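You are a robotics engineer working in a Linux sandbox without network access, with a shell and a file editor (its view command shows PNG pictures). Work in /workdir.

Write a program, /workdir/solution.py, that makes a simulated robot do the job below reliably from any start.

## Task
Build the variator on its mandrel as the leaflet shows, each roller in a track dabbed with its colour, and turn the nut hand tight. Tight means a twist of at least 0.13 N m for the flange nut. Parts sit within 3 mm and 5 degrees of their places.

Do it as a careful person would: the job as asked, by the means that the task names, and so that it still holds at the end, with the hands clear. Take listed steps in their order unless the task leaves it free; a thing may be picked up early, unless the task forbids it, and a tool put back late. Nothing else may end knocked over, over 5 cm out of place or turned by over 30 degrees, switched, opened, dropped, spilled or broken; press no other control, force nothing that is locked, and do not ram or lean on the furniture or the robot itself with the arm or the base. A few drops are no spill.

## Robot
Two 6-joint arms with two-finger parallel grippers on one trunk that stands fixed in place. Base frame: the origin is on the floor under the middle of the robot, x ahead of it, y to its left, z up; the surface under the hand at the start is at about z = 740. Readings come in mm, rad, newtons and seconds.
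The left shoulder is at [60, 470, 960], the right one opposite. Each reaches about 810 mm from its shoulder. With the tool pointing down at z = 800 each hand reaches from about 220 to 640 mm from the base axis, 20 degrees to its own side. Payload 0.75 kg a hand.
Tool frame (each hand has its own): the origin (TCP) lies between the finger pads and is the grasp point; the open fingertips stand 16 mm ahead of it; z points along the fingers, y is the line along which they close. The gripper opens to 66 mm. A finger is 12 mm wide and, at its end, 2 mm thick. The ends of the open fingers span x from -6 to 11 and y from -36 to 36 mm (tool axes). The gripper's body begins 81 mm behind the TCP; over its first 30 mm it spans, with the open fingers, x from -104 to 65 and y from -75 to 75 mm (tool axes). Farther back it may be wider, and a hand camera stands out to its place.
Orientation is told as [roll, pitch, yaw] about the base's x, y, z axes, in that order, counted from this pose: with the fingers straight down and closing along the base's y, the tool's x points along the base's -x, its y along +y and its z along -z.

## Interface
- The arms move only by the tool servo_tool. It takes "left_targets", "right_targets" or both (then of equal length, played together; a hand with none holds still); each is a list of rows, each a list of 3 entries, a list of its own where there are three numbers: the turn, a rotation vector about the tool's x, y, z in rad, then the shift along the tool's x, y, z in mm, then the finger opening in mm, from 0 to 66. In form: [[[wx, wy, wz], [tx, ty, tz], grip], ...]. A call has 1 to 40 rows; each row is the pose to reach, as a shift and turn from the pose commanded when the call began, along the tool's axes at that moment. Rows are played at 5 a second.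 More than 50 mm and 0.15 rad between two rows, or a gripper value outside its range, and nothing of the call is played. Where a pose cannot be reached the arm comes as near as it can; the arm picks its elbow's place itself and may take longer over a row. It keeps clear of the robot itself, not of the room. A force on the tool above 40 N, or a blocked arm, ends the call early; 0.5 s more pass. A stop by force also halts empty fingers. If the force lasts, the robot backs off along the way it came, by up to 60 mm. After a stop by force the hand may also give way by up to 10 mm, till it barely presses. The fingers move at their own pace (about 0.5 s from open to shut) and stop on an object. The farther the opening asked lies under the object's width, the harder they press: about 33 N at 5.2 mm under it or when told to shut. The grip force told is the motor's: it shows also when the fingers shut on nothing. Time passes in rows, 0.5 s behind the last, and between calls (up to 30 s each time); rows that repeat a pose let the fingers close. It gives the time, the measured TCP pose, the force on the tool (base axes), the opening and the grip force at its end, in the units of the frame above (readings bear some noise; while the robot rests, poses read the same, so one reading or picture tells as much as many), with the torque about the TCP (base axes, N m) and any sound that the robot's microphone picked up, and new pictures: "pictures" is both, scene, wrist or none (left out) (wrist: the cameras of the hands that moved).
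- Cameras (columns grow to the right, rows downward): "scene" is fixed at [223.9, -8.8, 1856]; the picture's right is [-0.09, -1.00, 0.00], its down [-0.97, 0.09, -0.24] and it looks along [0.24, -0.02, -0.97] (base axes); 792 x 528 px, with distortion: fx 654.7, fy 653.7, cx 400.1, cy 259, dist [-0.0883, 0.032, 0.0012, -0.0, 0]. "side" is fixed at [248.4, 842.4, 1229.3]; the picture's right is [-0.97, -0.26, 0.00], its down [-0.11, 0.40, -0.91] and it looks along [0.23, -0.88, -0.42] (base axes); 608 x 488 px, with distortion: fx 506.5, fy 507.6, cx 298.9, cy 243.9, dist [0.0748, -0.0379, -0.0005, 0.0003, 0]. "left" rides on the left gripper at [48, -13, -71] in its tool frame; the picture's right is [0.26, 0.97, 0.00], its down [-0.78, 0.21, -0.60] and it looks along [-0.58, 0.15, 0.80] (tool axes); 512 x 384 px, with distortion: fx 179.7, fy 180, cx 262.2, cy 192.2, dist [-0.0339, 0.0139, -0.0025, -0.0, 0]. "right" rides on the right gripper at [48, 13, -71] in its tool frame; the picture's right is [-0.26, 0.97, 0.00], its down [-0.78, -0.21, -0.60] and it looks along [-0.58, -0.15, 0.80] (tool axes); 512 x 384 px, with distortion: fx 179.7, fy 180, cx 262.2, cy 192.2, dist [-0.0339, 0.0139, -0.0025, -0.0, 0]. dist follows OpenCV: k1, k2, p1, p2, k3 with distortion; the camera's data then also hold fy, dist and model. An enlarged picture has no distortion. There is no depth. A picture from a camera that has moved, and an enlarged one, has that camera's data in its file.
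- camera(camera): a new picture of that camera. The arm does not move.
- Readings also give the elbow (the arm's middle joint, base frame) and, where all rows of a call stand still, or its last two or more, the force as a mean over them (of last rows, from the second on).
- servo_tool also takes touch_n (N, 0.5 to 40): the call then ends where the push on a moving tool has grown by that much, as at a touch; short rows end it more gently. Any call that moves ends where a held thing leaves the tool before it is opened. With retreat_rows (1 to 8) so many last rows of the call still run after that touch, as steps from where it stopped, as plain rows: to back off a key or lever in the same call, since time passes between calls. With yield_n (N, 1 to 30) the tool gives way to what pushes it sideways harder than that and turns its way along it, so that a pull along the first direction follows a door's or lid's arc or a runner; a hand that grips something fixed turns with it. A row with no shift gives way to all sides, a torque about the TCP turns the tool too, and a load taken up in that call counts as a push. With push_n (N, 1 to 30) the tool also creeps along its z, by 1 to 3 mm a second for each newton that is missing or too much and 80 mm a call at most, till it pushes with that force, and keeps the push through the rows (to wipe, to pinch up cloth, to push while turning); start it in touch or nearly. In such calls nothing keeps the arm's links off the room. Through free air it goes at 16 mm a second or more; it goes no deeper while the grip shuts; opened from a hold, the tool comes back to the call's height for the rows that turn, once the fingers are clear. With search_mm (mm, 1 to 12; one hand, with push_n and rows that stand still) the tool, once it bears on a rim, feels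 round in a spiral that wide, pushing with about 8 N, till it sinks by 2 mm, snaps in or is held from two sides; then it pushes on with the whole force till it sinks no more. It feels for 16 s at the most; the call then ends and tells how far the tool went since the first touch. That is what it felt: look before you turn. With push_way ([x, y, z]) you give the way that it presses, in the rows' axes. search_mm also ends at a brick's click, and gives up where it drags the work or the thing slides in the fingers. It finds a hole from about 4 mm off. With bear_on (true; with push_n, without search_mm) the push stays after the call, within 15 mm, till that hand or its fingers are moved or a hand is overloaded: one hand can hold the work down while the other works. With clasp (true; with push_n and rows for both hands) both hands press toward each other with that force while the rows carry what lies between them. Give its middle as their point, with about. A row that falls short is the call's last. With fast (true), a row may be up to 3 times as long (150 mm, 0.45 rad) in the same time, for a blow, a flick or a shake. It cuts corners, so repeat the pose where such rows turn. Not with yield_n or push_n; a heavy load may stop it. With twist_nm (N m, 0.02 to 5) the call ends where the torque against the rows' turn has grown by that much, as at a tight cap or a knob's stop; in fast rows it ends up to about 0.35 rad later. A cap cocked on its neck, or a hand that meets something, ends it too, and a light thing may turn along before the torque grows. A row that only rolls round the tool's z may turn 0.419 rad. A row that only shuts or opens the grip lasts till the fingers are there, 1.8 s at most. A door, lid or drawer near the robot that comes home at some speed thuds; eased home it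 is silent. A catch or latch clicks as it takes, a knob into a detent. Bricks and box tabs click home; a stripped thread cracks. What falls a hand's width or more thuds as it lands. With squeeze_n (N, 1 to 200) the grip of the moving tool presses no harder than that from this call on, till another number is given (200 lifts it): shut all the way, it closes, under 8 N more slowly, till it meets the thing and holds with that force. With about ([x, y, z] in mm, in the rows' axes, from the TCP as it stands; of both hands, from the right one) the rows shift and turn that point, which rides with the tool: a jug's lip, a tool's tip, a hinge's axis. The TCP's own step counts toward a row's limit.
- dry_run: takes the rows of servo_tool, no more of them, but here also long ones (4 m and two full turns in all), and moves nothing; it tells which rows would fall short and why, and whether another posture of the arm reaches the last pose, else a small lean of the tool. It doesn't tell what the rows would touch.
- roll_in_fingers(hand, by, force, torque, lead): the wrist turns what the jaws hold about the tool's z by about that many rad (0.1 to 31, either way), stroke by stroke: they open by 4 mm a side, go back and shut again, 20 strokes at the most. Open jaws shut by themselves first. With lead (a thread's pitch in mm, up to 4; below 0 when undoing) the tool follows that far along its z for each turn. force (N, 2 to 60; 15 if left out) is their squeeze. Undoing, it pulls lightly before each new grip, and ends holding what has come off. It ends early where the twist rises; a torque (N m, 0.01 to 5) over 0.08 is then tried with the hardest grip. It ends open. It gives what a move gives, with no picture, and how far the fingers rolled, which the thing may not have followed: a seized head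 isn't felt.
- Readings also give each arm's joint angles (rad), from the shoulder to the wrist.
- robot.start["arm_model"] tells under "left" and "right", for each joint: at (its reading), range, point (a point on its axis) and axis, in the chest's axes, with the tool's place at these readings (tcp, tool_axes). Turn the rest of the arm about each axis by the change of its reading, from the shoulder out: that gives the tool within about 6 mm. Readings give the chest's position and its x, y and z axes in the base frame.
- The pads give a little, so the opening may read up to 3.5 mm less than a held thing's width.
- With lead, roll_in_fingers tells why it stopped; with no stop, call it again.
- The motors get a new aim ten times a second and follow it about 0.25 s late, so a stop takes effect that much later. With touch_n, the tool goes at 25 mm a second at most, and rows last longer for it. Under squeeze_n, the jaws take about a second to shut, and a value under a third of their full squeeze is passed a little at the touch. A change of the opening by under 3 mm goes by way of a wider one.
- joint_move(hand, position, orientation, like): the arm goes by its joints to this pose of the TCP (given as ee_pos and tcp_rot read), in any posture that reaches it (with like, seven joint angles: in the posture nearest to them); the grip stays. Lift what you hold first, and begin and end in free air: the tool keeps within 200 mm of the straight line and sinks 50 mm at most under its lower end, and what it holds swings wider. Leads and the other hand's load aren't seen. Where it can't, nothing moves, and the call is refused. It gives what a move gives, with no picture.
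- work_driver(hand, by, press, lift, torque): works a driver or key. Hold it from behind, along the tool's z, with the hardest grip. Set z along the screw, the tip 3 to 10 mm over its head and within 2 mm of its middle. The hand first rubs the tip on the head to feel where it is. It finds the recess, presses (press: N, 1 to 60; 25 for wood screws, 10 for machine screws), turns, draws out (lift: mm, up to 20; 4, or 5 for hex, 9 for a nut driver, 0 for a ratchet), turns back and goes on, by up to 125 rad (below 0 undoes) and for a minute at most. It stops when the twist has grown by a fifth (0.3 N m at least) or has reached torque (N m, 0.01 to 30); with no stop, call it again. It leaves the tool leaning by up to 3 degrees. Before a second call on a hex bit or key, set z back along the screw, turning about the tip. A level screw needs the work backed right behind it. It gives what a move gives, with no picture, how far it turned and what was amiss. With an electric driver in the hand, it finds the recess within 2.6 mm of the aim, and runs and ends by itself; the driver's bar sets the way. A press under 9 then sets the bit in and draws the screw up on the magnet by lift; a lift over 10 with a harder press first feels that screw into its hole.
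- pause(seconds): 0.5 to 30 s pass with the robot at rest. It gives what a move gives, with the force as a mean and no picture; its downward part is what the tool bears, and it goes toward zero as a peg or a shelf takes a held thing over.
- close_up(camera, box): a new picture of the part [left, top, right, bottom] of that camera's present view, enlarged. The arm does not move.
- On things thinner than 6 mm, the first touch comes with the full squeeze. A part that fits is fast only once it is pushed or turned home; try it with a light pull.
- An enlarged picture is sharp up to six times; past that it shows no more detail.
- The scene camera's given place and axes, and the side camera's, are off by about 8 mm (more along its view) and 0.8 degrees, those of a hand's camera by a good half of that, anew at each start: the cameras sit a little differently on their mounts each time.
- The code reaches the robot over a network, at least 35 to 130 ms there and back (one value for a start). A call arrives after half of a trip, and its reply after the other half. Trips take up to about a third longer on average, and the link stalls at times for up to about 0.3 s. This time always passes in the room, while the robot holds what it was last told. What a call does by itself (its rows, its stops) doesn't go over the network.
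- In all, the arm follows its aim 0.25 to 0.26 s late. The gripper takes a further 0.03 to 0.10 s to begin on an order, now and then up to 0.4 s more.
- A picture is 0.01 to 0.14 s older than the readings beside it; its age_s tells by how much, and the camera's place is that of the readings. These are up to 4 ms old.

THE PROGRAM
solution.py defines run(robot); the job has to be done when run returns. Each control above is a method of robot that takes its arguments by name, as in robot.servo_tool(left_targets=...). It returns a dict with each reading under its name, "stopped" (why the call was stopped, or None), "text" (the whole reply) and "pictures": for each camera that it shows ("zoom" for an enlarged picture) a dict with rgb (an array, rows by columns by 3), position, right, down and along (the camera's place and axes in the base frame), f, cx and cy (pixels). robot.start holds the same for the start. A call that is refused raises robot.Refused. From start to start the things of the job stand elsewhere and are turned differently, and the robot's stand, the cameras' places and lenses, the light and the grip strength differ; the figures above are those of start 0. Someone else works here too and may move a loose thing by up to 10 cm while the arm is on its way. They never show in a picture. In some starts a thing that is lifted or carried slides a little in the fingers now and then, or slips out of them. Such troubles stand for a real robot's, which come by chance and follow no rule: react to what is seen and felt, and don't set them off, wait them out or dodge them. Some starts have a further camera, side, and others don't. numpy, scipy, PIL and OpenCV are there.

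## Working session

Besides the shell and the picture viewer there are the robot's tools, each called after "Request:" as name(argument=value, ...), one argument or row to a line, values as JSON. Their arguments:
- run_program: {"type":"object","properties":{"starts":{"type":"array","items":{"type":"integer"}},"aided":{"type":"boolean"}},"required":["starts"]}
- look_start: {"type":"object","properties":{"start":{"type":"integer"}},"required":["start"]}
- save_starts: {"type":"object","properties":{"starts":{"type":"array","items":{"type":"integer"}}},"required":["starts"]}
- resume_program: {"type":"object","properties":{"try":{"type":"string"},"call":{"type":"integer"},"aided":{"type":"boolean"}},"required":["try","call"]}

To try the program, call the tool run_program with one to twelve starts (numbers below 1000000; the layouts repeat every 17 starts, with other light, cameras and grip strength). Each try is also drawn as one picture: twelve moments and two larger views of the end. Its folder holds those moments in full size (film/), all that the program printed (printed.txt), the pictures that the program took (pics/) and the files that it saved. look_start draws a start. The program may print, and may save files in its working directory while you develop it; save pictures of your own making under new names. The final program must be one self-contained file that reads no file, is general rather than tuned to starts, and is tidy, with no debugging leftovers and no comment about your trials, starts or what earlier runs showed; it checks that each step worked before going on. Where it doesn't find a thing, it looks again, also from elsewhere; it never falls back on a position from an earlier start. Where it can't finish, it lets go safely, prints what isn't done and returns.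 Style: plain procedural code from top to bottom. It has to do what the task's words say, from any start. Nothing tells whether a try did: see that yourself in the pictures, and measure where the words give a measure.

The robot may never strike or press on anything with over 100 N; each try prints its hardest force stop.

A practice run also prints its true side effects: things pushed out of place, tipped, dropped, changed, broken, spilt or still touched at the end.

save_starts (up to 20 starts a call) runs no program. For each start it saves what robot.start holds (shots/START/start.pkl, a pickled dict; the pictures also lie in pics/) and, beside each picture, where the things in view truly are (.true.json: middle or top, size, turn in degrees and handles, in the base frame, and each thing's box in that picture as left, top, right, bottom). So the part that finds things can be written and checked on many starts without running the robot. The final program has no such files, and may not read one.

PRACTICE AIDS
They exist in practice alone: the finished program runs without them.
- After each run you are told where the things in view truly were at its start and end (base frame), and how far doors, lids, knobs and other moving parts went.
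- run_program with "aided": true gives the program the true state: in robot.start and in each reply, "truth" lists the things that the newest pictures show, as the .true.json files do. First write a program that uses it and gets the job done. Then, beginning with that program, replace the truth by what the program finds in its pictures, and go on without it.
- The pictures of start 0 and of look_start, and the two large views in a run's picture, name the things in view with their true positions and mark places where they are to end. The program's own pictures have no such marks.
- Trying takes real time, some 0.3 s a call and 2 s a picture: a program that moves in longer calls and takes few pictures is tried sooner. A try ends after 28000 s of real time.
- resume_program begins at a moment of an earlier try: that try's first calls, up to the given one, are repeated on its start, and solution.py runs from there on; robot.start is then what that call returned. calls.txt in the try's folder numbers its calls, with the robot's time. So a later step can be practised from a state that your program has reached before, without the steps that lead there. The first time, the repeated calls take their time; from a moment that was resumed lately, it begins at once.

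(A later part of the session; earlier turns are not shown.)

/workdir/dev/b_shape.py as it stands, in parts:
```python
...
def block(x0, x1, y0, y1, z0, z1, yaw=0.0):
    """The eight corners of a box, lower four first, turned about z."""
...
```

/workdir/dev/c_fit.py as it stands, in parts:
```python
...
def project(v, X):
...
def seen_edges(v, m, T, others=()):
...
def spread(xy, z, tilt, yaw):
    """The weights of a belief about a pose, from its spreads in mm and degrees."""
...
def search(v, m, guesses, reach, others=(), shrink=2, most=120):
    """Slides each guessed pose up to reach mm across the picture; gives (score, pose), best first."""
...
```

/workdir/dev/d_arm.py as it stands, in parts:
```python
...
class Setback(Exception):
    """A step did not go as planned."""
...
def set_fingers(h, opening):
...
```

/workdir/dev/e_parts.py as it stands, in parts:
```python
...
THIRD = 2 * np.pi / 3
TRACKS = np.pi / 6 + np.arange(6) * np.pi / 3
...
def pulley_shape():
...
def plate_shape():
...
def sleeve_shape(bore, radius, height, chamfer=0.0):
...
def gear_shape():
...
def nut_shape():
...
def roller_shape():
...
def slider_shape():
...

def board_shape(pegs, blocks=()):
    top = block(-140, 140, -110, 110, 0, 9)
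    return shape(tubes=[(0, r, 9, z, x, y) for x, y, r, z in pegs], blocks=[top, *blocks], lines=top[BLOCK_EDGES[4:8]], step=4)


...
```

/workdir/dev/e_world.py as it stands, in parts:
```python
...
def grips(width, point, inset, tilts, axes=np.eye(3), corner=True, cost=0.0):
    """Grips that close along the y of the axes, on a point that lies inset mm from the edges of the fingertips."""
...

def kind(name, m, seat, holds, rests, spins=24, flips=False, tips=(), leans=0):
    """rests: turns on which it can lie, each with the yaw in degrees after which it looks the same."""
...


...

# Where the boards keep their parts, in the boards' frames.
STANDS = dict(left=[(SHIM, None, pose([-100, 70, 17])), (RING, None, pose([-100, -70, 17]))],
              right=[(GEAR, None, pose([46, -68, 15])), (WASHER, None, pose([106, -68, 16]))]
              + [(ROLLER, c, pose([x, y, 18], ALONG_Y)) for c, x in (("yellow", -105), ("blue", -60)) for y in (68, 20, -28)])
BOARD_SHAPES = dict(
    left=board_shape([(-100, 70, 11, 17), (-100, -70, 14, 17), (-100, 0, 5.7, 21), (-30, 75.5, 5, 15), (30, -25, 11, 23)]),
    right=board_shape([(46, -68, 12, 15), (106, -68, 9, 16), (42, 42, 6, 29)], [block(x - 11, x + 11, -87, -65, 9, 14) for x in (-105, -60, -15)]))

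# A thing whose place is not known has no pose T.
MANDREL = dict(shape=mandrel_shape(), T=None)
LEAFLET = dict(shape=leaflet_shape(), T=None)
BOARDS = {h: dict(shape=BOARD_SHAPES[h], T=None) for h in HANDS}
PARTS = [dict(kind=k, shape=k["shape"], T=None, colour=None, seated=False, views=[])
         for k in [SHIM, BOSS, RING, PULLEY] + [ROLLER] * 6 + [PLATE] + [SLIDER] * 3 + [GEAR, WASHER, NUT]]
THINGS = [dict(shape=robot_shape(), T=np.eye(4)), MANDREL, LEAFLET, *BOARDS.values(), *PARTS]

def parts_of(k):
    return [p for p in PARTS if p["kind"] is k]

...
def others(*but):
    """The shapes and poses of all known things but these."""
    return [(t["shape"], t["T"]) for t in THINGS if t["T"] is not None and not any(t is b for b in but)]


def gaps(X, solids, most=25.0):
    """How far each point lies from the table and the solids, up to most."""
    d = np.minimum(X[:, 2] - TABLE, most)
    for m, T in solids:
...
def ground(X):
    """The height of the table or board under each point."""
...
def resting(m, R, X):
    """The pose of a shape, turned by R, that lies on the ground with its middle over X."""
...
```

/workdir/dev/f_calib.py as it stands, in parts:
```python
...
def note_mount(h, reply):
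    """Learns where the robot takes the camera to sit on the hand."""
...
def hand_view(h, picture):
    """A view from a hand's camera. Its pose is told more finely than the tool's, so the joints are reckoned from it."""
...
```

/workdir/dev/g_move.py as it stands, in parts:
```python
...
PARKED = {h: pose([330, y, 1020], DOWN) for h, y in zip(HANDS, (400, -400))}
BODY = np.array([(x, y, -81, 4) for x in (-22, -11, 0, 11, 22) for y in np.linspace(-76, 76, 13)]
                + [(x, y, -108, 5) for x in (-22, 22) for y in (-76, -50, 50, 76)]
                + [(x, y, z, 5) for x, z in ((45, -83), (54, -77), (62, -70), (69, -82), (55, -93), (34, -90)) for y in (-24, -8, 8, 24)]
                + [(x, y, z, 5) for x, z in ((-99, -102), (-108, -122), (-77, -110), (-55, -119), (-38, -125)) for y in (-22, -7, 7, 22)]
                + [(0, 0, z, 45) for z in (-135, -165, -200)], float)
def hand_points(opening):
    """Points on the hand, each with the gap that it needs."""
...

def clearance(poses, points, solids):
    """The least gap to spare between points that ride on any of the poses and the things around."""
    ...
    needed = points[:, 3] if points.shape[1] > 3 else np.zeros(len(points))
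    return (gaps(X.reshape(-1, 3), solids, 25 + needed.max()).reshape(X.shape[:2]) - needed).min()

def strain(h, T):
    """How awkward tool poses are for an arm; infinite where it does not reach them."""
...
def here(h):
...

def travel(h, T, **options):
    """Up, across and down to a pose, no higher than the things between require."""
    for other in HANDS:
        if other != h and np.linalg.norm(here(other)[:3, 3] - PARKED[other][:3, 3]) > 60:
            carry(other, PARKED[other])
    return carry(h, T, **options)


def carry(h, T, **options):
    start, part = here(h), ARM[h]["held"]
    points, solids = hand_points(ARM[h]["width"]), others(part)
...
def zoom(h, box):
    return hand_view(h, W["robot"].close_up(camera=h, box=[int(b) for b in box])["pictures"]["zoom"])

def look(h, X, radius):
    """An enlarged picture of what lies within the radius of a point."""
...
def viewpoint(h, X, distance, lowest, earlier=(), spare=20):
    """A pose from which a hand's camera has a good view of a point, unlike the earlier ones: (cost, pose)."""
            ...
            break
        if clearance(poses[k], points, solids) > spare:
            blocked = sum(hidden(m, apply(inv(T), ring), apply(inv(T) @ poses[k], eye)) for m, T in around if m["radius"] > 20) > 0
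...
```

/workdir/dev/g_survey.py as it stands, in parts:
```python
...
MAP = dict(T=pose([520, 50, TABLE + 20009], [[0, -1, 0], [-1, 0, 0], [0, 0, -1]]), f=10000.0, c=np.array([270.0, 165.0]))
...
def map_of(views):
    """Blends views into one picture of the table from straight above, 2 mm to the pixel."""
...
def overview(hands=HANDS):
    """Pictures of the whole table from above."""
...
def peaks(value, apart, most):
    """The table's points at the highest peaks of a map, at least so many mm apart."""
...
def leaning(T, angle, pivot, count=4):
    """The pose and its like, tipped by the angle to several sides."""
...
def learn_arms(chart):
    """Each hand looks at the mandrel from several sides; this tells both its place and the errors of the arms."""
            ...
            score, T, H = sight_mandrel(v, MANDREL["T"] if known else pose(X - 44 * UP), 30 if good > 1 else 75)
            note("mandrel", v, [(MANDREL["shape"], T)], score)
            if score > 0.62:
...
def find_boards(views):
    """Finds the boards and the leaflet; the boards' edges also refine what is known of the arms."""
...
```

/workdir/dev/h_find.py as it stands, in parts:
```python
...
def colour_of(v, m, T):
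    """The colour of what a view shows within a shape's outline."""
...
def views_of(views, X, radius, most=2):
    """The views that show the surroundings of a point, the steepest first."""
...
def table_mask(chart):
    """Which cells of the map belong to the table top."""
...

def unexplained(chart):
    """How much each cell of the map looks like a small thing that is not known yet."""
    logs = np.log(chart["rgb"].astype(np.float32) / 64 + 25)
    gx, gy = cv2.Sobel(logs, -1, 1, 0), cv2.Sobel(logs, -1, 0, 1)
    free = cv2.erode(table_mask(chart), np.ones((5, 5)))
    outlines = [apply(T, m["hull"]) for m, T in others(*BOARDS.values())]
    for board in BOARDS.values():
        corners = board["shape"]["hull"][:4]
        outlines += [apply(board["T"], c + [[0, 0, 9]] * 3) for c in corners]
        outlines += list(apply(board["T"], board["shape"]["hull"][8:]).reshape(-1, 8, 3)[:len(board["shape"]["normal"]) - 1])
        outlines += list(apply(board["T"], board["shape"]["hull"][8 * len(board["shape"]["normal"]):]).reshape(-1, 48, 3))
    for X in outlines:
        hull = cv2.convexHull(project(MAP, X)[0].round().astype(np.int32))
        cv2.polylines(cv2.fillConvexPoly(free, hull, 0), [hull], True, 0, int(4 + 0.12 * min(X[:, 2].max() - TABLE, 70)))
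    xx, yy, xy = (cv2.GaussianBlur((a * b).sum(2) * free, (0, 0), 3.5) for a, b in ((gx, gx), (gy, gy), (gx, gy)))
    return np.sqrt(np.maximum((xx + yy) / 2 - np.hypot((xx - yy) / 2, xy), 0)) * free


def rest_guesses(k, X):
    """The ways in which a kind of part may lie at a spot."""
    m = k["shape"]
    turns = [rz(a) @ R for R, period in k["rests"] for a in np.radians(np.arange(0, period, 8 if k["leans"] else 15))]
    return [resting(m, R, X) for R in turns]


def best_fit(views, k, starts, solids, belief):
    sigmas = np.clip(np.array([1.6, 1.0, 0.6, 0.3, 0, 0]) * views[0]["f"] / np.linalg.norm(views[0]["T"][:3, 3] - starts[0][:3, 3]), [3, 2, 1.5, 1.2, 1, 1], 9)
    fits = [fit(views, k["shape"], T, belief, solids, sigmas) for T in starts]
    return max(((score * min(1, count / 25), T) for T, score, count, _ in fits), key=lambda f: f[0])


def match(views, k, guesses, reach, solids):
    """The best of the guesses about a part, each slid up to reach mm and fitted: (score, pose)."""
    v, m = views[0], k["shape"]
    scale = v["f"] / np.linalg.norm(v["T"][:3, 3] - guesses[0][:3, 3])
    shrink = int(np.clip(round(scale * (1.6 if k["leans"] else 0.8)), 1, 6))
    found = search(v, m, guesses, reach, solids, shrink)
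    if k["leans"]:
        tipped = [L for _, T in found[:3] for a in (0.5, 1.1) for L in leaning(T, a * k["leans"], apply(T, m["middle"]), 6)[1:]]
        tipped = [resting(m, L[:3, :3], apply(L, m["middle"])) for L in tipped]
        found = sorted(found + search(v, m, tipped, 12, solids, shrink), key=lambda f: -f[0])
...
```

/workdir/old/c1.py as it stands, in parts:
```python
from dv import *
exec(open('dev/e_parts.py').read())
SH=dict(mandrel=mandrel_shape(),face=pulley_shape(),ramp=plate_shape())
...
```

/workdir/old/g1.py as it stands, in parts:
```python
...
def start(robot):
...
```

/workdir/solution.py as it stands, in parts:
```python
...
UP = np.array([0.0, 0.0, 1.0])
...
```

View /workdir/pics/m.png

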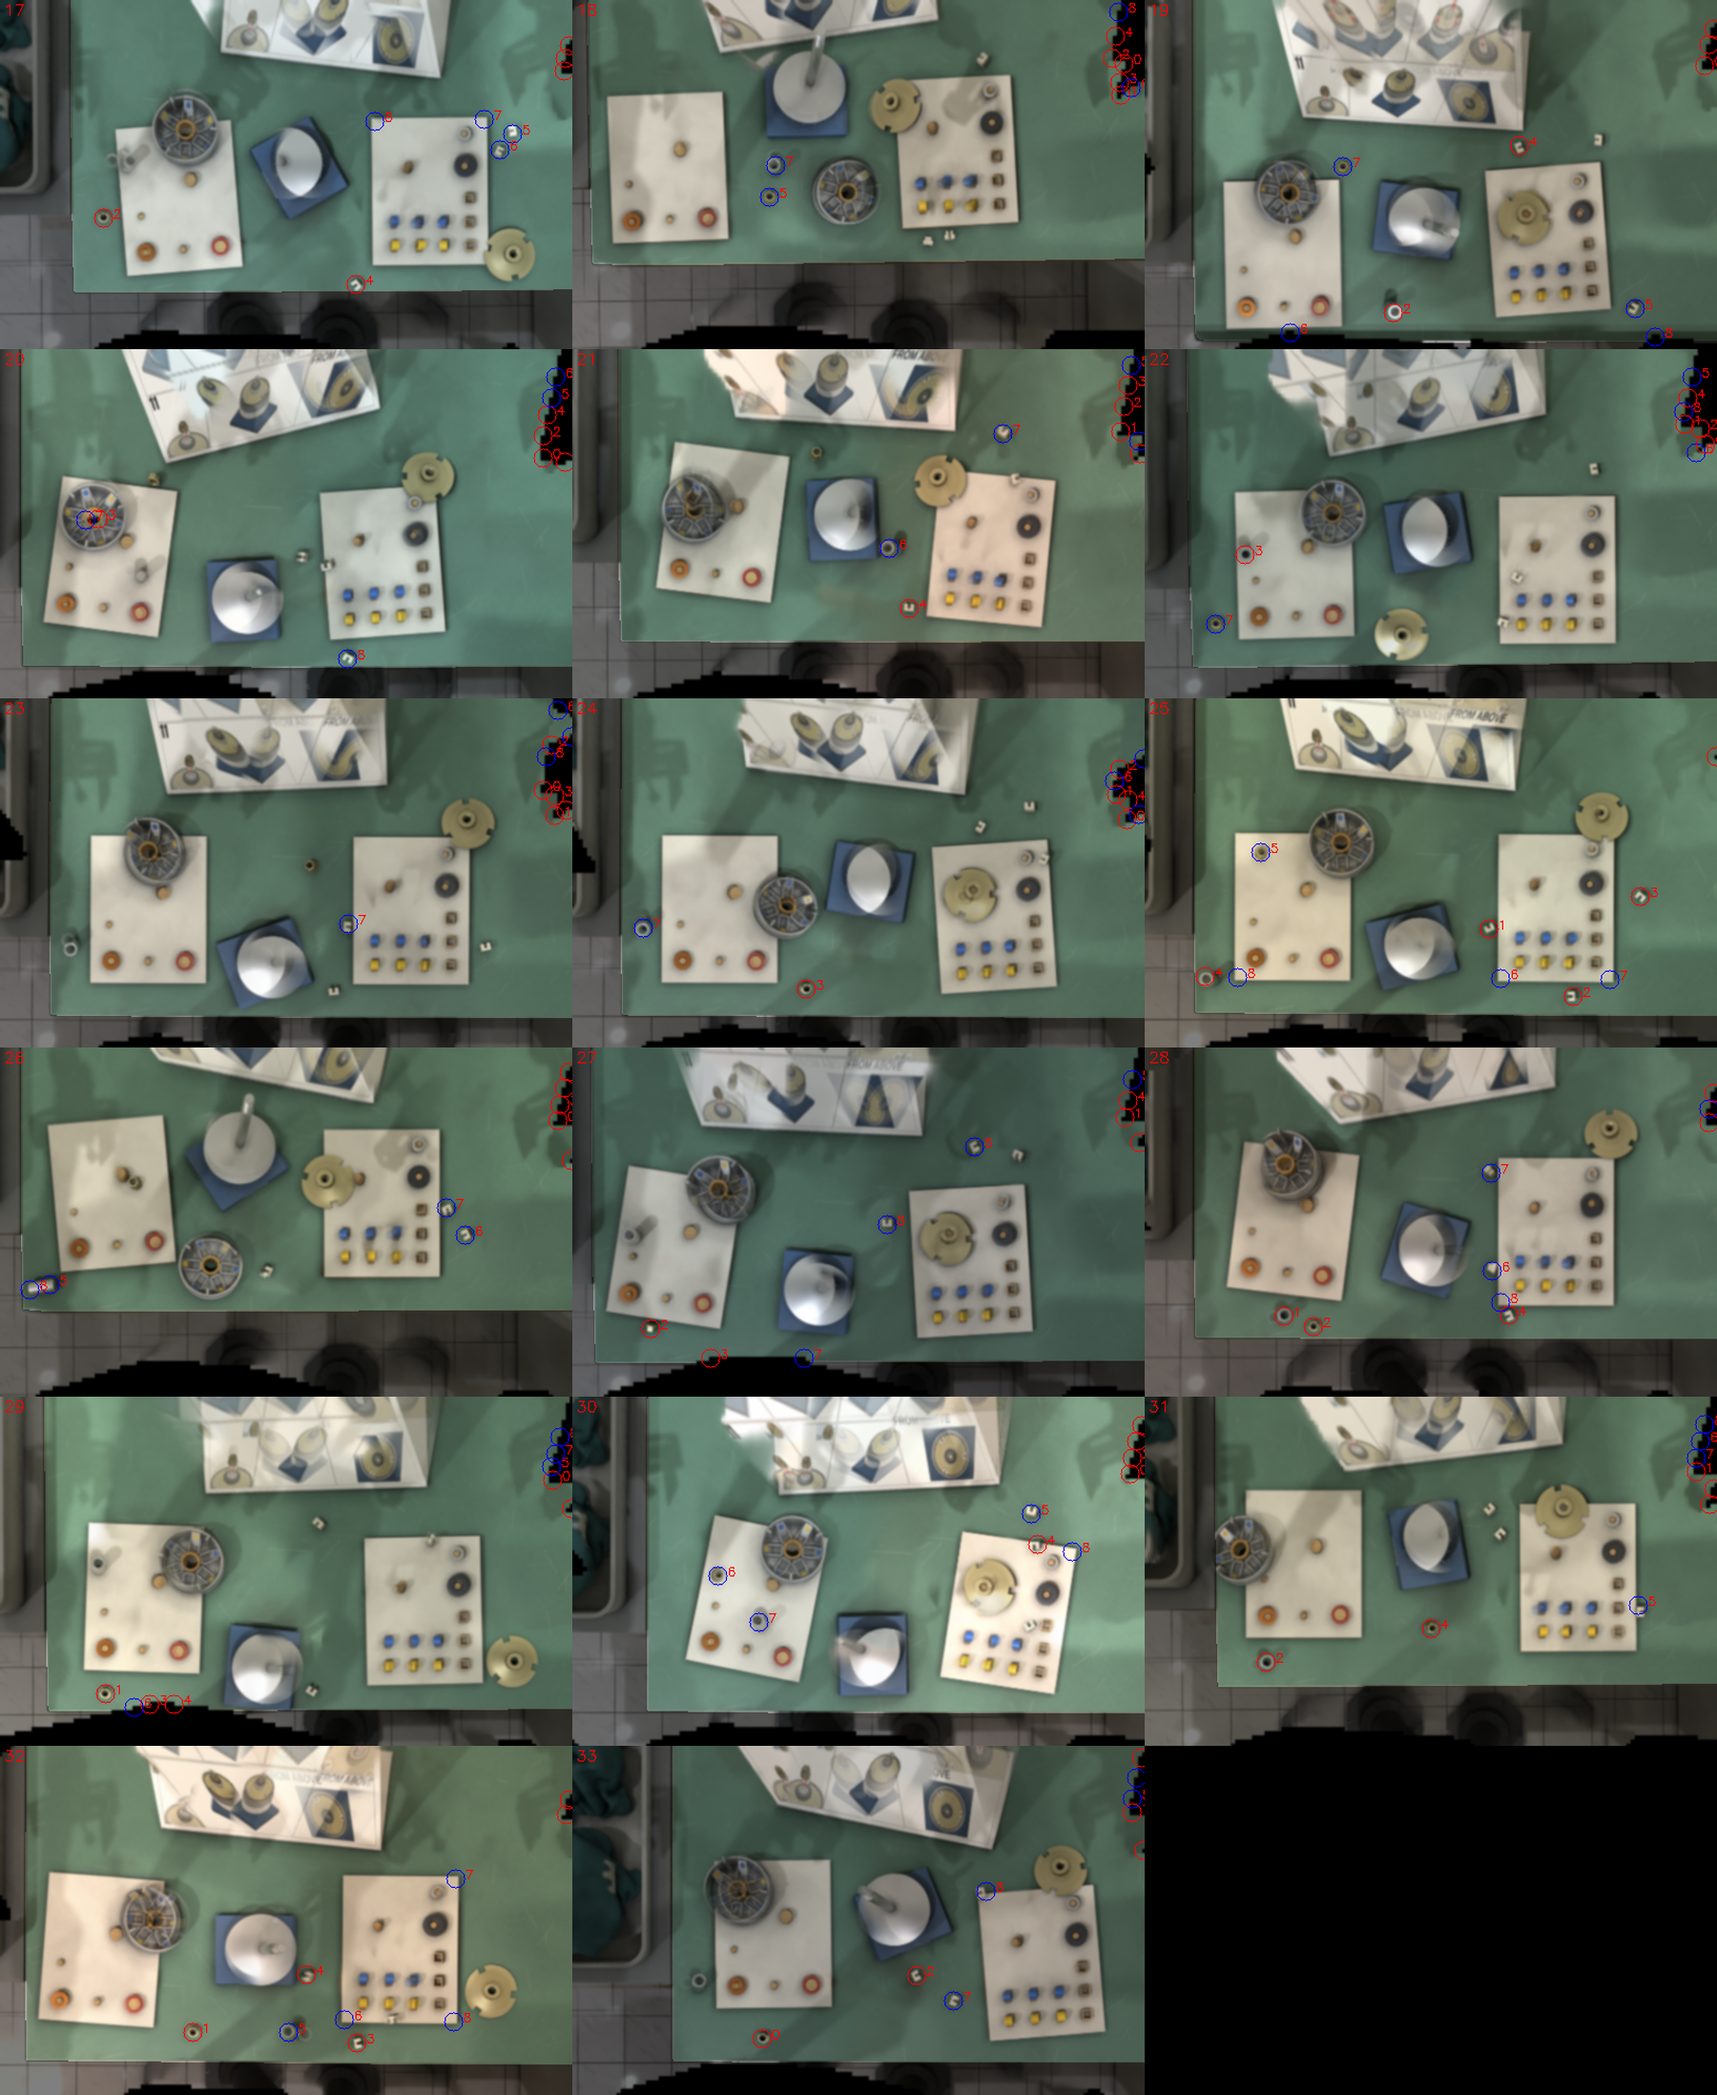

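```bash
cd /workdir
python3 - <<'E'
s=open('dev/e_world.py').read()
a=s.index('def kind('); b=s.index('# Where the boards keep')
s=s[:a]+'''def kind(name, m, seat, mouth, holds, rests=((np.eye(3), [0]),), spins=24, flips=False, tips=(), leans=0):
    """seat, mouth: its heights on the mandrel when home and where it starts to enter; rests: the turns on which it can lie,
    each with the yaws that look different; tips: how far off level it may be let go; leans: how far off level it may lie."""
    same = pose(R=rz(np.arange(spins) * 2 * np.pi / spins))
    if flips:
        same = np.concatenate([same, same @ pose(2 * m["middle"], np.diag([1, -1, -1]))])
    return dict(name=name, shape=m, seat=seat, mouth=mouth, grips=[dict(g, G=S @ g["G"]) for g in holds for S in same],
                rests=rests, same=same, tips=np.radians(tips), leans=np.radians(leans))


def hub_grips(width, height, inset):
    return [g for yaw in np.radians(np.arange(0, 120, 15)) for g in grips(width, [0, 0, height], inset, TILTS, rz(yaw))]


def thin_grips(radius, height):
    return grips(2 * radius, [0, 0, height / 2], 3, TILTS) + grips(2 * radius, [0, 0, height - 0.4], 1.1, TILTS, cost=3)


TILTS = (-30, -15, 0, 15, 23, 30, 37, 44)
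LEVEL, QUARTER = np.eye(3), np.pi / 2
ALONG_Y = np.array([[-1.0, 0, 0], [0, 0, 1], [0, 1, 0]])
SHIM = kind("copper shim", sleeve_shape(7.95, 16.5, 2), 60.7, 137.5, thin_grips(16.5, 2))
BOSS = kind("boss", sleeve_shape(7.22, 12, 46, 0.8), 62.7, 137.5, grips(24, [0, 0, 32], 4.5, TILTS + (-60, -52, -45, 52, 60, 90)),
            [(LEVEL, [0]), (ALONG_Y, range(0, 180, 10))], flips=True, tips=[8])
RING = kind("red ring", sleeve_shape(12.63, 16.5, 3.5), 62.7, 108.7, thin_grips(16.5, 3.5))
PULLEY = kind("sliding pulley face", pulley_shape(), 66.2, 108.7, hub_grips(32.9, 28.8, 3.5), [(LEVEL, range(0, 120, 8))], spins=3, leans=15)
ROLLER = kind("roller", roller_shape(), 89.2, 96.5,
              grips(14, [0, 0, 0], 1, [0], ALONG_Y, False) + grips(18, [0, 0, 0], 3, (-45, 45), cost=3),
              [(ALONG_Y, range(0, 180, 15)), (LEVEL, [0])], flips=True)
PLATE = kind("ramp plate", plate_shape(), 98.7, 127.3, hub_grips(29.84, 15.2, 3), [(LEVEL, range(0, 120, 8))], spins=3, leans=8)
SLIDER = kind("nylon slider", slider_shape(), 93.75, 111.5,
              [g for yaw, width, cost in ((0, 18, 0), (2, 18, 0), (1, 12.9, 1), (3, 12.9, 1))
               for g in grips(width, [0, 0, 11.4], 3, range(-180, 180, 15), rz(yaw * QUARTER), False, cost)],
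              [(R, range(0, 360, 15)) for R in (LEVEL, ry(np.pi), ry(QUARTER), ry(-QUARTER), ALONG_Y, ALONG_Y @ rz(np.pi))], spins=1, tips=[12])
GEAR = kind("starter gear", gear_shape(), 116.7, 137.5, grips(40.7, [0, 0, 4.8], 3, TILTS), [(LEVEL, (0, 4, 8, 12))], spins=22)
WASHER = kind("washer", sleeve_shape(6.75, 12, 2.43), 123.7, 137.5, thin_grips(12, 2.43))
NUT = kind("flange nut", nut_shape(), 126.15, 137.5,
           grips(17, [0, 0, 8.3], 3.5, TILTS + (-135, -90, -60, -45, 52, 60, 75, 90, 135, 180), rz(QUARTER)),
           [(LEVEL, range(0, 60, 10)), (ry(np.radians(107)), range(0, 360, 15)), (ry(np.pi), range(0, 60, 10))], spins=6, tips=[20, 35])
KINDS = [SHIM, BOSS, RING, PULLEY, ROLLER, PLATE, SLIDER, GEAR, WASHER, NUT]
RIM_GRIPS = [g for a in np.radians(np.arange(0, 360, 15)) for side in (-QUARTER, QUARTER)
             for g in grips(3.3, rz(a) @ [53.75, 0, 33.6], 2.5, TILTS, rz(a + side))]

'''+s[b:]
s=s.replace('''STANDS = dict(left=[(SHIM, None, pose([-100, 70, 17])), (RING, None, pose([-100, -70, 17]))],
              right=[(GEAR, None, pose([46, -68, 15])), (WASHER, None, pose([106, -68, 16]))]
              + [(ROLLER, c, pose([x, y, 18], ALONG_Y)) for c, x in (("yellow", -105), ("blue", -60)) for y in (68, 20, -28)])''','''STANDS = dict(left=[(SHIM, pose([-100, 70, 17])), (RING, pose([-100, -70, 17]))],
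              right=[(GEAR, pose([46, -68, 15])), (WASHER, pose([106, -68, 16]))]
              + [(ROLLER, pose([x, y, 18], ALONG_Y)) for x in (-105, -60) for y in (68, 20, -28)])''')
s=s.replace('''def board_shape''','''def board_shape''')
s=s.replace('''BOARD_SHAPES = dict(
    left=board_shape([(-100, 70, 11, 17), (-100, -70, 14, 17), (-100, 0, 5.7, 21), (-30, 75.5, 5, 15), (30, -25, 11, 23)]),
    right=board_shape([(46, -68, 12, 15), (106, -68, 9, 16), (42, 42, 6, 29)], [block(x - 11, x + 11, -87, -65, 9, 14) for x in (-105, -60, -15)]))
''','''# The boards' pegs and pockets: x, y, radius and the height of the top.
PEGS = dict(left=[(-100, 70, 11, 17), (-100, -70, 14, 17), (-100, 0, 5.7, 21), (-30, 75.5, 5, 15), (30, -25, 11, 23)],
            right=[(46, -68, 12, 15), (106, -68, 9, 16), (42, 42, 6, 29), (-105, -76, 14, 14), (-60, -76, 14, 14), (-15, -76, 14, 14)]
            + [(x, y, 11, 12) for x in (-105, -60) for y in (68, 20, -28)])
''')
s=s.replace("BOARD_SHAPES[h]","board_shape(PEGS[h])")
s=s.replace('''         for k in [SHIM, BOSS, RING, PULLEY] + [ROLLER] * 6 + [PLATE] + [SLIDER] * 3 + [GEAR, WASHER, NUT]]''','''         for k, count in zip(KINDS, (1, 1, 1, 1, 6, 1, 3, 1, 1, 1)) for _ in range(count)]''')
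open('dev/e_world.py','w').write(s)
s=open('dev/e_parts.py').read()
s=s.replace("def board_shape(pegs, blocks=()):","def board_shape(pegs):").replace("blocks=[top, *blocks]","blocks=[top]")
open('dev/e_parts.py','w').write(s)
s=open('dev/g_survey.py').read()
s=s.replace('''            note("mandrel", v, [(MANDREL["shape"], T)], score)''','''            note("mandrel", v, [(MANDREL["shape"], T)], score)  #D''')
open('dev/g_survey.py','w').write(s)
s=open('dev/h_find.py').read()
a=s.index('def unexplained')
s=s[:a]+'''def unexplained(chart):
    """How much each cell of the map looks like a small thing that is not known yet."""
    logs = np.log(chart["rgb"].astype(np.float32) / 64 + 25)
    gx, gy = cv2.Sobel(logs, -1, 1, 0), cv2.Sobel(logs, -1, 0, 1)
    free = cv2.erode(table_mask(chart) * chart["covered"], np.ones((7, 7)))
    for m, T in others(*BOARDS.values()):
        X = apply(T, m["hull"])
        hull = cv2.convexHull(project(MAP, X)[0].round().astype(np.int32))
        cv2.polylines(cv2.fillConvexPoly(free, hull, 0), [hull], True, 0, int(3 + 0.12 * min(X[:, 2].max() - TABLE, 70)))
    for h, board in BOARDS.items():
        cv2.polylines(free, [project(MAP, apply(board["T"], board["shape"]["hull"][4:8]))[0].round().astype(np.int32)], True, 0, 5)
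        for x, y, r, z in PEGS[h]:
            cv2.circle(free, tuple(project(MAP, apply(board["T"], [x, y, 9]))[0].round().astype(int).tolist()), int(r / 2 + z / 10 + 1), 0, -1)
    xx, yy, xy = (cv2.GaussianBlur((a * b).sum(2) * free, (0, 0), 3.5) for a, b in ((gx, gx), (gy, gy), (gx, gy)))
    return np.sqrt(np.maximum((xx + yy) / 2 - np.hypot((xx - yy) / 2, xy), 0)) * free


def rest_guesses(k, X):
    """The ways in which a kind of part may lie at a spot."""
    return [resting(k["shape"], rz(np.radians(yaw)) @ R, X) for R, yaws in k["rests"] for yaw in yaws]


def pixels_per_mm(v, T):
    return v["f"] / np.linalg.norm(v["T"][:3, 3] - T[:3, 3])


def best_fit(views, m, starts, solids, belief, expected=None):
    """Fits a shape from each of the starts; gives the best score and pose."""
    sigmas = np.clip(np.array([1.3, 0.9, 0.55, 0.3, 0.15, 0.15]) * pixels_per_mm(views[0], starts[0]), [3, 2, 1.5, 1.2, 1, 1], 10)
    fits = [fit(views, m, T, belief, solids, sigmas, expected) for T in starts]
    full = [0.3 * len(seen_edges(dict(views[0], fingers=[]), m, f[0])[0]) for f in fits]
    return max(((score * min(1, count / max(n, 20)), T) for (T, score, count, _), n in zip(fits, full)), key=lambda f: f[0])


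def match(views, k, guesses, reach, solids):
    """The best of the guesses about a part, each slid up to reach mm and fitted: (score, pose)."""
    v, m = views[0], k["shape"]
    shrink = int(np.clip(round(pixels_per_mm(v, guesses[0]) * (1.6 if k["leans"] else 0.6)), 1, 6))
    found = search(v, m, guesses, reach, solids, shrink)
    if k["leans"]:
        tipped = [L for _, T in found[:3] for a in (0.5, 1.1) for L in leaning(T, a * k["leans"], apply(T, m["middle"]), 6)[1:]]
        tipped = [resting(m, L[:3, :3], apply(L, m["middle"])) for L in tipped]
        found = sorted(found + search(v, m, tipped, 12, solids, shrink), key=lambda f: -f[0])
    starts = [T for _, T in found[:6]] or guesses[:1]
    firm = best_fit(views, m, starts, solids, spread(5, 0.08, 0.1, 15))
    loose = best_fit(views, m, [firm[1]] + starts[:3], solids, spread(5, 4, 8, 15))
    return loose if loose[0] > firm[0] + (0 if k["leans"] else 0.07) else firm


def read_colour(rgb):
    """Blue or yellow."""
    return "blue" if rgb[2] > rgb[0] else "yellow"


def adopt(k, T, v):
    """Takes a fitted pose as that of a missing part of its kind."""
    colour = read_colour(colour_of(v, k["shape"], T)) if k is ROLLER else None
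    missing = [p for p in parts_of(k) if p["T"] is None]
    part = next((p for p in missing if p["colour"] == colour), missing[0])
    part.update(T=T, colour=colour, views=[v])


def missing_kinds():
    return [k for k in KINDS if any(p["T"] is None and not p.get("held") for p in parts_of(k))]


def examine(X, radius, kinds, earlier=()):
    """Takes a close look at a spot, and notes the missing part that lies there."""
    size = max(k["shape"]["radius"] for k in kinds)
    rated = {h: viewpoint(h, X, 150 + size, 830, earlier) for h in HANDS}
    h = min(HANDS, key=lambda h: rated[h][0] + 1.5 * is_parked(h))
    if rated[h][1] is None:
        return None
    travel(h, rated[h][1])
    if ARM[h]["width"] < 55:
        set_fingers(h, 66)
    v = look(h, X, radius + size)
    results = [(*match([v], k, rest_guesses(k, X), radius, others()), k) for k in kinds]
    score, T, k = max(results, key=lambda r: r[0])
    note("examine " + k["name"], v, [(k["shape"], T)], [r[0] for r in results], X=X, kinds=[k["name"] for k in kinds], radius=radius)  #D
    if score > 0.55:
        adopt(k, T, v)
    return rated[h][1]


def check_stands(views):
    for h in HANDS:
        for k, home in STANDS[h]:
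            T = BOARDS[h]["T"] @ home
            near = views_of(views, T[:3, 3], 20)
            score, T = best_fit(near, k["shape"], [T @ pose(R=rz(np.radians(a))) for a in k["rests"][0][1][:4]], others(), spread(1.5, 0.08, 0.1, 2))
            note("stand " + k["name"], None, [], score)  #D
            if score > 0.42:
                adopt(k, T, near[0])


def find_parts(views, chart, most=12):
    """Looks closely at whatever the map shows that could be a missing part."""
    for k in [k for k in missing_kinds() if k["leans"]]:
        rated = []
        for y in (380, 100, -180, -400):
            X = search(chart, k["shape"], [pose([500, y, TABLE + 5], rz(a)) for a in np.radians(range(0, 120, 15))], 230)[0][1][:3, 3]
            near = views_of(views, X + 20 * UP, 50)
            if near and all(np.linalg.norm(X - T[:3, 3]) > 30 for _, T in rated):
                rated.append(match(near, k, rest_guesses(k, X), 25, others()))
        score, T = max(rated, key=lambda r: r[0])
        note("map " + k["name"], None, [], score)  #D
        if score > 0.55:
            adopt(k, T, views_of(views, T[:3, 3], 50)[0])
    strange = unexplained(chart)
    note("map", chart, [], 0)  #D
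    while most > 0 and any(not k["leans"] for k in missing_kinds()):
        spots = peaks(strange, 30, min(most, sum(p["T"] is None for p in PARTS)))
        most -= max(len(spots), 1)
        for X in sorted(spots, key=lambda X: X[1] * (1 if is_parked("left") else -1)):
            cv2.circle(strange, tuple(project(MAP, X)[0].round().astype(int).tolist()), 10, 0, -1)
            kinds = [k for k in missing_kinds() if not k["leans"]]
            if kinds and gaps(X[None], [(p["shape"], p["T"]) for p in PARTS if p["T"] is not None])[0] > 2:
                examine(X, 20, kinds)


def survey():
    views = overview()
    learn_arms(map_of(views))
    chart = find_boards(views)
    W["table"] = cv2.distanceTransform(table_mask(chart), cv2.DIST_L2, 3) * 2
    check_stands(views)
    find_parts(views, chart)
'''
open('dev/h_find.py','w').write(s)
s=open('dev/g_move.py').read()
s=s.replace('''def travel(h, T, **options):
    """Up, across and down to a pose, no higher than the things between require."""
    for other in HANDS:
        if other != h and np.linalg.norm(here(other)[:3, 3] - PARKED[other][:3, 3]) > 60:
            carry(other, PARKED[other])
    return carry(h, T, **options)


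def carry(h, T, **options):
''','''def is_parked(h):
    return np.linalg.norm(here(h)[:3, 3] - PARKED[h][:3, 3]) < 60


def travel(h, T, **options):
    """Moves one hand to a pose, once the other is out of the way."""
    for other in HANDS:
        if other != h and not is_parked(other):
            carry(other, PARKED[other])
    return carry(h, T, **options)


def carry(h, T, **options):
    """Up, across and down, no higher than the things between require."""
''')
open('dev/g_move.py','w').write(s)
E
cat > dev/h_plan.py <<'E'


# ---------------------------------------------------------------- choosing grips, and stops on the way

LEG = 10.0
COLUMN = np.array([0, 3, 7, 12, 18, 26, 36, 48, 62, 78, 95])


def column(T, rise):
    return shifted(T, np.append(COLUMN[COLUMN < rise], rise)[:, None] * UP)


def rate_grips(states, holds, floors, rise):
    """The cost for each hand, pose of a part and grip; infinite out of reach or where the hand would meet the floor."""
    T = states[:, None] @ np.array([g["G"] for g in holds])
    corners = np.array([[(x, y, z) for x, z, half in ((-1.3, 15.2, 2), (8.7, 15.2, 2), (62, -66, 0), (-99, -97, 0), (0, -77, 76))
                         for y in (-half - g["width"] / 2 * (z > 0), half + g["width"] / 2 * (z > 0))] for g in holds])
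    ok = (T[..., 2, 2] < -0.45) & (np.einsum("snj,nkj->snk", T[..., 2, :3], corners).min(2) + T[..., 2, 3] > floors[:, None])
    cost = np.full((2,) + ok.shape, np.inf)
    for i, h in enumerate(HANDS):
        cost[i][ok] = np.maximum(strain(h, T[ok]), strain(h, shifted(T[ok], rise * UP)))
    return cost


def room_to_take(part, T, grip):
    """How wide the fingers can open to take a part at the tool pose T, and what it costs; infinite if there is no room."""
    around = others(part)
    if clearance(T, hand_points(grip["width"]), around) > 0:
        for margin, cost in ((6, 0), (4, 0.5), (2.2, 1.5)):
            points, poses = hand_points(grip["width"] + 2 * margin), column(T, 40)
            if clearance(poses, points, around + [(part["shape"], T @ inv(grip["G"]))]) > 0:
                loose = [(p["shape"], p["T"]) for p in PARTS if p is not part and p["T"] is not None and not p["seated"]]
                return cost + 2 * (clearance(shifted(poses, 0 * UP), points, loose, floor=False) < 2), grip["width"] + 2 * margin
    return np.inf, None


def room_to_leave(part, T, grip, rise):
    """How far above its place a part has to be let go for the fingers to keep clear, and what it costs."""
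    points, around = np.vstack([hand_points(grip["width"]), hand_points(grip["width"] + 7)[:-len(BODY)]]), others(part)
    for lift in range(6):
        if clearance(shifted(T, lift * UP), points, around) > 0:
            if clearance(column(shifted(T, lift * UP), rise), points, around) > 0:
                return 0.3 * lift, lift
            break
    return np.inf, None


def free_spots(part):
    """Places spread over the table where a part can be put down between two grips."""
    x, y = (a.ravel() for a in np.meshgrid(np.arange(290, 620, 15.0), np.arange(-390, 440, 15.0)))
    X, size = np.stack([x, y, 0 * x], 1), part["shape"]["radius"]
    X[:, 2] = ground(X)
    u = project(MAP, X)[0].round().astype(int)
    room = np.minimum(gaps(X + 4 * UP, [s for s in others(part, *BOARDS.values())], 90, floor=False), W["table"][u[:, 1], u[:, 0]] - 15)
    for h, board in BOARDS.items():
        Y = apply(inv(board["T"]), X)[:, :2]
        edge = np.abs((np.abs(Y) - [140, 110]).max(1))
        room = np.minimum(room, np.min([edge + 10] + [np.hypot(*(Y - (x, y)).T) - r + 8 for x, y, r, _ in PEGS[h]], 0))
    spots = []
    for anchor in ((360, 0), (460, 0), (400, 170), (400, -170), (430, 330), (430, -330)):
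        merit = np.minimum(room - size, 55) - 0.3 * np.hypot(x - anchor[0], y - anchor[1]) - 8 * (X[:, 2] > TABLE)
        k = np.where(room > size + 20, merit, -np.inf).argmax()
        if room[k] > size + 20 and all(np.linalg.norm(X[k] - s) > 45 for s in spots):
            spots.append(X[k])
    return spots


def stops_for(part):
    """The poses in which a part may lie on the way, those in which it may be let go, and which of the first each of the second leads to."""
    k, m = part["kind"], part["shape"]
    lying, let_go, leads, costs = [], [], [], []
    yaws = pose(R=rz(np.radians(np.arange(0, 360, 30 if len(k["rests"]) > 1 else 120))))
    for X in free_spots(part):
        for n, (R, _) in enumerate(k["rests"]):
            tips = [turn(a * axis) for a in k["tips"] * (n == 0) if a for axis in np.vstack([np.eye(3)[:2], -np.eye(3)[:2]])]
            poses = [pose(X) @ yaws @ pose(-X) @ resting(m, tip @ R, X) for tip in [LEVEL] + tips]
            leads += [len(yaws) * len(lying) + np.arange(len(yaws))] * len(poses)
            costs += [np.full(len(yaws), 2 * (n > 0) + 5 * np.linalg.norm(rotvec(tip))) for tip in [LEVEL] + tips]
            lying.append(poses[0])
            let_go += poses
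    return [np.concatenate(a) if a else None for a in (lying, let_go, leads, costs)]


def rise_over(k):
    """How far above its seat a part hovers before it is lowered."""
    return 22 + k["mouth"] - k["seat"] if k in (ROLLER, SLIDER) else 148 - k["seat"]


def plan(part, goals, held=None, with_stops=False):
    """The cheapest way to bring a part to one of the goals; gives its first leg, with the cost of the whole.

    held: the hand and the grip, if the part is in one already."""
    k = part["kind"]
    holds = k["grips"] + ([held[1]] if held else [])
    goals = (np.array(goals)[:, None] @ k["same"]).reshape(-1, 4, 4)
    starts, ends, leads, costs = part["T"][None], goals, np.zeros(0, int), np.zeros(0)
    take = rate_grips(starts, holds, np.array([TABLE]), 40)
    leave = rate_grips(goals, holds, np.full(len(goals), TABLE), rise_over(k))
    if with_stops:
        lying, let_go, leads, costs = stops_for(part)
        if lying is None:
            return dict(cost=np.inf)
        take = np.concatenate([take, rate_grips(lying, holds, ground(lying[:, :3, 3]), 40)], 1)
        leave = np.concatenate([leave, rate_grips(let_go, holds, ground(let_go[:, :3, 3]) - 3, 40)], 1)
        starts, ends = np.concatenate([starts, lying]), np.concatenate([goals, let_go])
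    take += LEG + np.array([g["cost"] for g in holds])
    if held:
        take[:, 0], take[:, :, -1] = np.inf, np.inf
        take[HANDS.index(held[0]), 0, -1] = LEG
    G, checked = np.array([g["G"] for g in holds]), {}
    for _ in range(600):
        worth = np.r_[np.zeros(len(goals)), np.full(len(leads), np.inf)]
        for _ in range(4 if with_stops else 1):
            onward = (leave + worth[:, None]).min(1)
            value = (take + onward[:, None]).min((0, 2))
            used, worth = worth, np.r_[worth[:len(goals)], value[1 + leads] + costs]
        if not np.isfinite(value[0]):
            break
        legs, s, changed = [], 0, False
        while not changed and len(legs) < 5:
            i, g = np.unravel_index((take[:, s] + onward).argmin(), onward.shape)
            e = (leave[i, :, g] + used).argmin()
            if ("take", s, g) not in checked:
                cost, checked["take", s, g] = (0, None) if held and s == 0 else room_to_take(part, starts[s] @ G[g], holds[g])
                take[:, s, g] += cost
                changed |= cost > 0
            if ("leave", e, g) not in checked:
                T = ends[e] @ G[g]
                cost, lift = room_to_leave(part, T, holds[g], rise_over(k) if e < len(goals) else 40)
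                alike = [(e, g)] if e >= len(goals) else np.argwhere(np.abs((goals[:, None, :3] @ G[:, :, 2:]) - T[:3, 2:]).max((2, 3)) < 0.01)
                for e2, g2 in alike:
                    if ("leave", e2, g2) not in checked and holds[g2]["width"] == holds[g]["width"] and abs((ends[e2] @ G[g2])[:3, 1] @ T[:3, 1]) > 0.999:
                        checked["leave", e2, g2] = lift
                        leave[:, e2, g2] += cost
                changed |= cost > 0
            legs.append(dict(hand=HANDS[i], grip=holds[g], opening=checked["take", s, g], to=ends[e], lift=checked["leave", e, g], home=e < len(goals)))
            if e < len(goals):
                break
            s = 1 + leads[e - len(goals)]
        if not changed:
            return dict(legs[0], cost=value[0], legs=legs)
    return dict(cost=np.inf) if with_stops else plan(part, goals[::len(k["same"])], held, True)


def goals_for(part):
    """Where on the mandrel a part may go now."""
    k, M = part["kind"], MANDREL["T"]
    if k not in (ROLLER, PLATE, SLIDER):
        return [M @ pose([0, 0, k["seat"]], rz(a)) for a in np.radians(np.arange(0, 120, 15) if k is PULLEY else [0])]
    face = parts_of(PULLEY)[0]
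    axis = pose(np.append(face["T"][:2, 3], M[2, 3]), rz(yaw_of(face["T"])))
    if k is PLATE:
        return [pose(M[:3, 3] + k["seat"] * UP, axis[:3, :3])]
    if k is ROLLER:
        places = [axis @ pose(R=rz(a)) @ pose([31.2, 0, k["seat"]], ALONG_Y) for a, dab in zip(TRACKS, face["dabs"]) if dab == part["colour"]]
    else:
        places = [axis @ pose(R=rz(n * THIRD)) @ pose([44, 0, k["seat"]]) for n in range(3)]
    return [T for T in places if all(np.linalg.norm(T[:3, 3] - p["T"][:3, 3]) > 15 for p in parts_of(k) if p["seated"])]


def yaw_of(T):
    return np.arctan2(T[1, 0], T[0, 0])


def about_shaft(angle):
    return pose(MANDREL["T"][:3, 3]) @ pose(R=rz(angle)) @ pose(-MANDREL["T"][:3, 3])


def turning_parts():
    return [p for p in PARTS if p["seated"] and p["kind"] in (PULLEY, ROLLER, PLATE, SLIDER)]


def spin_model(angle):
    for p in turning_parts():
        p["T"] = about_shaft(angle) @ p["T"]


def next_move(k):
    """The best thing to do for the parts of a kind that are not yet seated: a leg for one of them, or a turn of the pulley first."""
    waiting = sorted((p for p in parts_of(k) if not p["seated"] and p["T"] is not None), key=lambda p: -np.linalg.norm(p["T"][:2, 3] - MANDREL["T"][:2, 3]))
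    if k is ROLLER:
        waiting = list({p["colour"]: p for p in waiting}.values())
    options = [dict(plan(p, goals_for(p)), part=p) for p in waiting if goals_for(p)]
    best = min(options, key=lambda o: o["cost"], default=dict(cost=np.inf))
    if k in (ROLLER, SLIDER) and best["cost"] > 2 * LEG:
        centre = MANDREL["T"][:3, 3]
        for h in HANDS:
            facing = np.arctan2(*(SHOULDER[h] - centre)[1::-1])
            angle, _ = min(((wrap(facing - np.arctan2(*(T[:3, 3] - centre)[1::-1])), n) for n, p in enumerate(waiting) for T in goals_for(p)), key=lambda a: abs(a[0]))
            if abs(angle) > 0.1 and np.linalg.norm((SHOULDER[h] - centre)[:2]) < 740:
                spin_model(angle)
                cost = min(plan(p, goals_for(p))["cost"] for p in waiting if goals_for(p)) + 0.6 * LEG
                spin_model(-angle)
                if cost < best["cost"]:
                    best = dict(cost=cost, turn=angle)
    return best


def plan_stroke(part, holds, angle, hands=HANDS):
    """A grip with which a hand can turn a part on the shaft by as much of the angle as possible."""
    angles = np.linspace(0, angle, int(abs(angle) / 0.085) + 2)
    arcs = (about_shaft(angles) @ part["T"])[:, None] @ np.array([g["G"] for g in holds])
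    options = []
    for h in hands:
        cost = np.maximum(strain(h, arcs), strain(h, shifted(arcs, 35 * UP)))
        count = np.isfinite(np.cumsum(cost, 0)).sum(0)
        options += [(cost[:n, g].mean() - 12 * abs(angles[n - 1]) + 2 * is_parked(h), h, g, n) for g, n in enumerate(count) if n > 1]
    still = others(part, *turning_parts()) if part["kind"] is not NUT else others(part)
    for _, h, g, n in sorted(options)[:300]:
        cost, opening = room_to_take(part, arcs[0, g], holds[g])
        if cost < np.inf and clearance(arcs[:n, g], hand_points(opening), still) > 0:
            return dict(hand=h, grip=holds[g], opening=opening, angle=angles[n - 1])
    raise Setback("no way to turn the " + part["kind"]["name"])
E
python3 - <<'E'
s=open('/workdir/dev/e_world.py').read()
s=s.replace('''def gaps(X, solids, most=25.0):
    """How far each point lies from the table and the solids, up to most."""
    d = np.minimum(X[:, 2] - TABLE, most)''','''def gaps(X, solids, most=25.0, floor=True):
    """How far each point lies from the solids and the table, up to most."""
    d = np.minimum(X[:, 2] - TABLE, most) if floor else np.full(len(X), float(most))''')
open('/workdir/dev/e_world.py','w').write(s)
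s=open('/workdir/dev/g_move.py').read()
s=s.replace("def clearance(poses, points, solids):","def clearance(poses, points, solids, floor=True):").replace("25 + needed.max())","14 + needed.max(), floor)")
s=s.replace("if clearance(poses[k], points, solids) > spare:","if clearance(poses[k], points + [0, 0, 0, spare], solids) > 0:")
open('/workdir/dev/g_move.py','w').write(s)
s=open('/workdir/dev/h_plan.py').read()
s=s.replace("clearance(shifted(poses, 0 * UP), points","clearance(poses, points").replace("[s for s in others(part, *BOARDS.values())]","others(part, *BOARDS.values())")
s=s.replace("k in (ROLLER, SLIDER)","is_any(k, ROLLER, SLIDER)").replace("k not in (ROLLER, PLATE, SLIDER)","not is_any(k, ROLLER, PLATE, SLIDER)").replace('p["kind"] in (PULLEY, ROLLER, PLATE, SLIDER)','is_any(p["kind"], PULLEY, ROLLER, PLATE, SLIDER)')
open('/workdir/dev/h_plan.py','w').write(s)
s=open('/workdir/dev/e_world.py').read()
s=s.replace('''def parts_of(k):''','''def is_any(thing, *things):
    return any(thing is t for t in things)


def parts_of(k):''').replace("not any(t is b for b in but)","not is_any(t, *but)")
open('/workdir/dev/e_world.py','w').write(s)
E
cat > dev/z_log.py <<'E'


import pickle, time, os


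class Logged:
    def __init__(self, robot):
        self.robot, self.start, self.Refused, self.n, self.calls, self.t = robot, robot.start, robot.Refused, 0, 0, 0
        self.keep('start', {}, robot.start)

    def keep(self, tag, kw, r):
        d = {k: v for k, v in r.items() if k not in ('pictures',)}
        self.t = r.get('time_s', self.t)
        d['pictures'] = {c: {k: v for k, v in p.items() if k != 'rgb'} for c, p in r.get('pictures', {}).items()}
        d.update(tag=tag, args=kw, files={}, call=self.calls, cpu=time.process_time(), wall=time.time())
        for c, p in r.get('pictures', {}).items():
            if c == 'zoom':
                self.n += 1
                d['files'][c] = f = 'v%03d.png' % self.n
                cv2.imwrite(f, p['rgb'][..., ::-1], [cv2.IMWRITE_PNG_COMPRESSION, 1])
                p['n'] = self.n
        pickle.dump(d, open('log.pkl', 'ab'))

    def __getattr__(self, name):
        def call(**kw):
            r = getattr(self.robot, name)(**kw)
            self.calls += 1
            self.keep(name, kw, r)
            return r
        return call


def state():
    return dict(CAL=CAL, ARM={h: dict(a, held=None if a['held'] is None else [p is a['held'] for p in PARTS].index(True)) for h, a in ARM.items()},
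                W={k: v for k, v in W.items() if k != 'robot' and k != 'table'},
                things=[{k: v for k, v in t.items() if k not in ('shape', 'kind', 'views')} for t in THINGS])


def restore(s):
    for h in HANDS:
        CAL[h].update(s['CAL'][h]); ARM[h].update(s['ARM'][h])
        if ARM[h]['held'] is not None: ARM[h]['held'] = PARTS[ARM[h]['held']]
    W.update(s['W'])
    for t, u in zip(THINGS, s['things']): t.update(u)


def say(*a):
    r = W['robot']
    line = ' '.join(np.array2string(np.asarray(x, float), precision=2, suppress_small=True, max_line_width=200) if isinstance(x, (np.ndarray, list, tuple, float, np.floating)) else str(x) for x in a)
    open('trace.txt', 'a').write('%4d %5.0f %s\n' % (r.calls, r.t, line))


def note(tag, v, items, score, **kw):
    r = W['robot']
    say(tag, 'v%s' % (v or {}).get('n', ''), score)
    if v is not None and 'n' in v:
        pickle.dump(dict(tag=tag, n=v['n'], call=r.calls, score=score, view={k: x for k, x in v.items() if isinstance(k, str) and k not in ('rgb', 'fingers')},
                         items=[([i for i, t in enumerate(THINGS) if t['shape'] is m][0], T) for m, T in items], things=[t['T'] for t in THINGS], **kw), open('notes.pkl', 'ab'))
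    elif v is not None:
        cv2.imwrite('map%03d.png' % r.calls, (v['rgb'] // 64).astype(np.uint8)[..., ::-1])


def checkpoint(tag):
    say('CHECKPOINT', tag, 'cpu', time.process_time())
    pickle.dump(dict(state(), table=W.get('table')), open('ck%04d.pkl' % W['robot'].calls, 'wb'))
E
python3 - <<'E'
s=open('/workdir/dev/g_move.py').read()
s=s.replace('''    return hand_view(h, W["robot"].close_up(camera=h, box=[int(b) for b in box])["pictures"]["zoom"])''','''    picture = W["robot"].close_up(camera=h, box=[int(b) for b in box])["pictures"]["zoom"]
    return dict(hand_view(h, picture), n=picture["n"])  #D
    return hand_view(h, picture)''')
open('/workdir/dev/g_move.py','w').write(s)
E
cat > dev/k_run.py <<'E'


def run(robot):
    robot = Logged(robot)  #D
    W["robot"] = robot
    take_in(robot.start)
    for h in HANDS:
        picture = robot.start["pictures"][h]
        W["lens", h] = dict(f=picture["f"], c=np.array([picture["cx"], picture["cy"]]), size=np.array([512, 384]))
        note_mount(h, robot.start)
    survey()
    checkpoint("survey")
    print([k["name"] for k in missing_kinds()])
E
cat > build.py <<'E'
import sys,os
F=['a_base','b_shape','c_fit','e_parts','e_world','d_arm','f_calib','g_move','g_survey','h_find','h_plan','i_do']
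final='final' in sys.argv
s=''.join(open(f'/workdir/dev/{f}.py').read() for f in F+([] if final else ['z_log'])+['k_run'] if os.path.exists(f'/workdir/dev/{f}.py'))
if final: s=''.join(l for l in s.splitlines(True) if not l.rstrip().endswith('#D'))
for a in sys.argv[1:]:
    if a.endswith('.py'): s+='\n\n'+open(a).read()
open('/workdir/solution.py','w').write(s)
compile(s,'solution.py','exec'); print(len(s.splitlines()),'lines')
E
python3 build.py && python3 -c "
import time;t=time.time();import solution;print(time.time()-t)"
```

```text
1531 lines
0.4970266819000244
```

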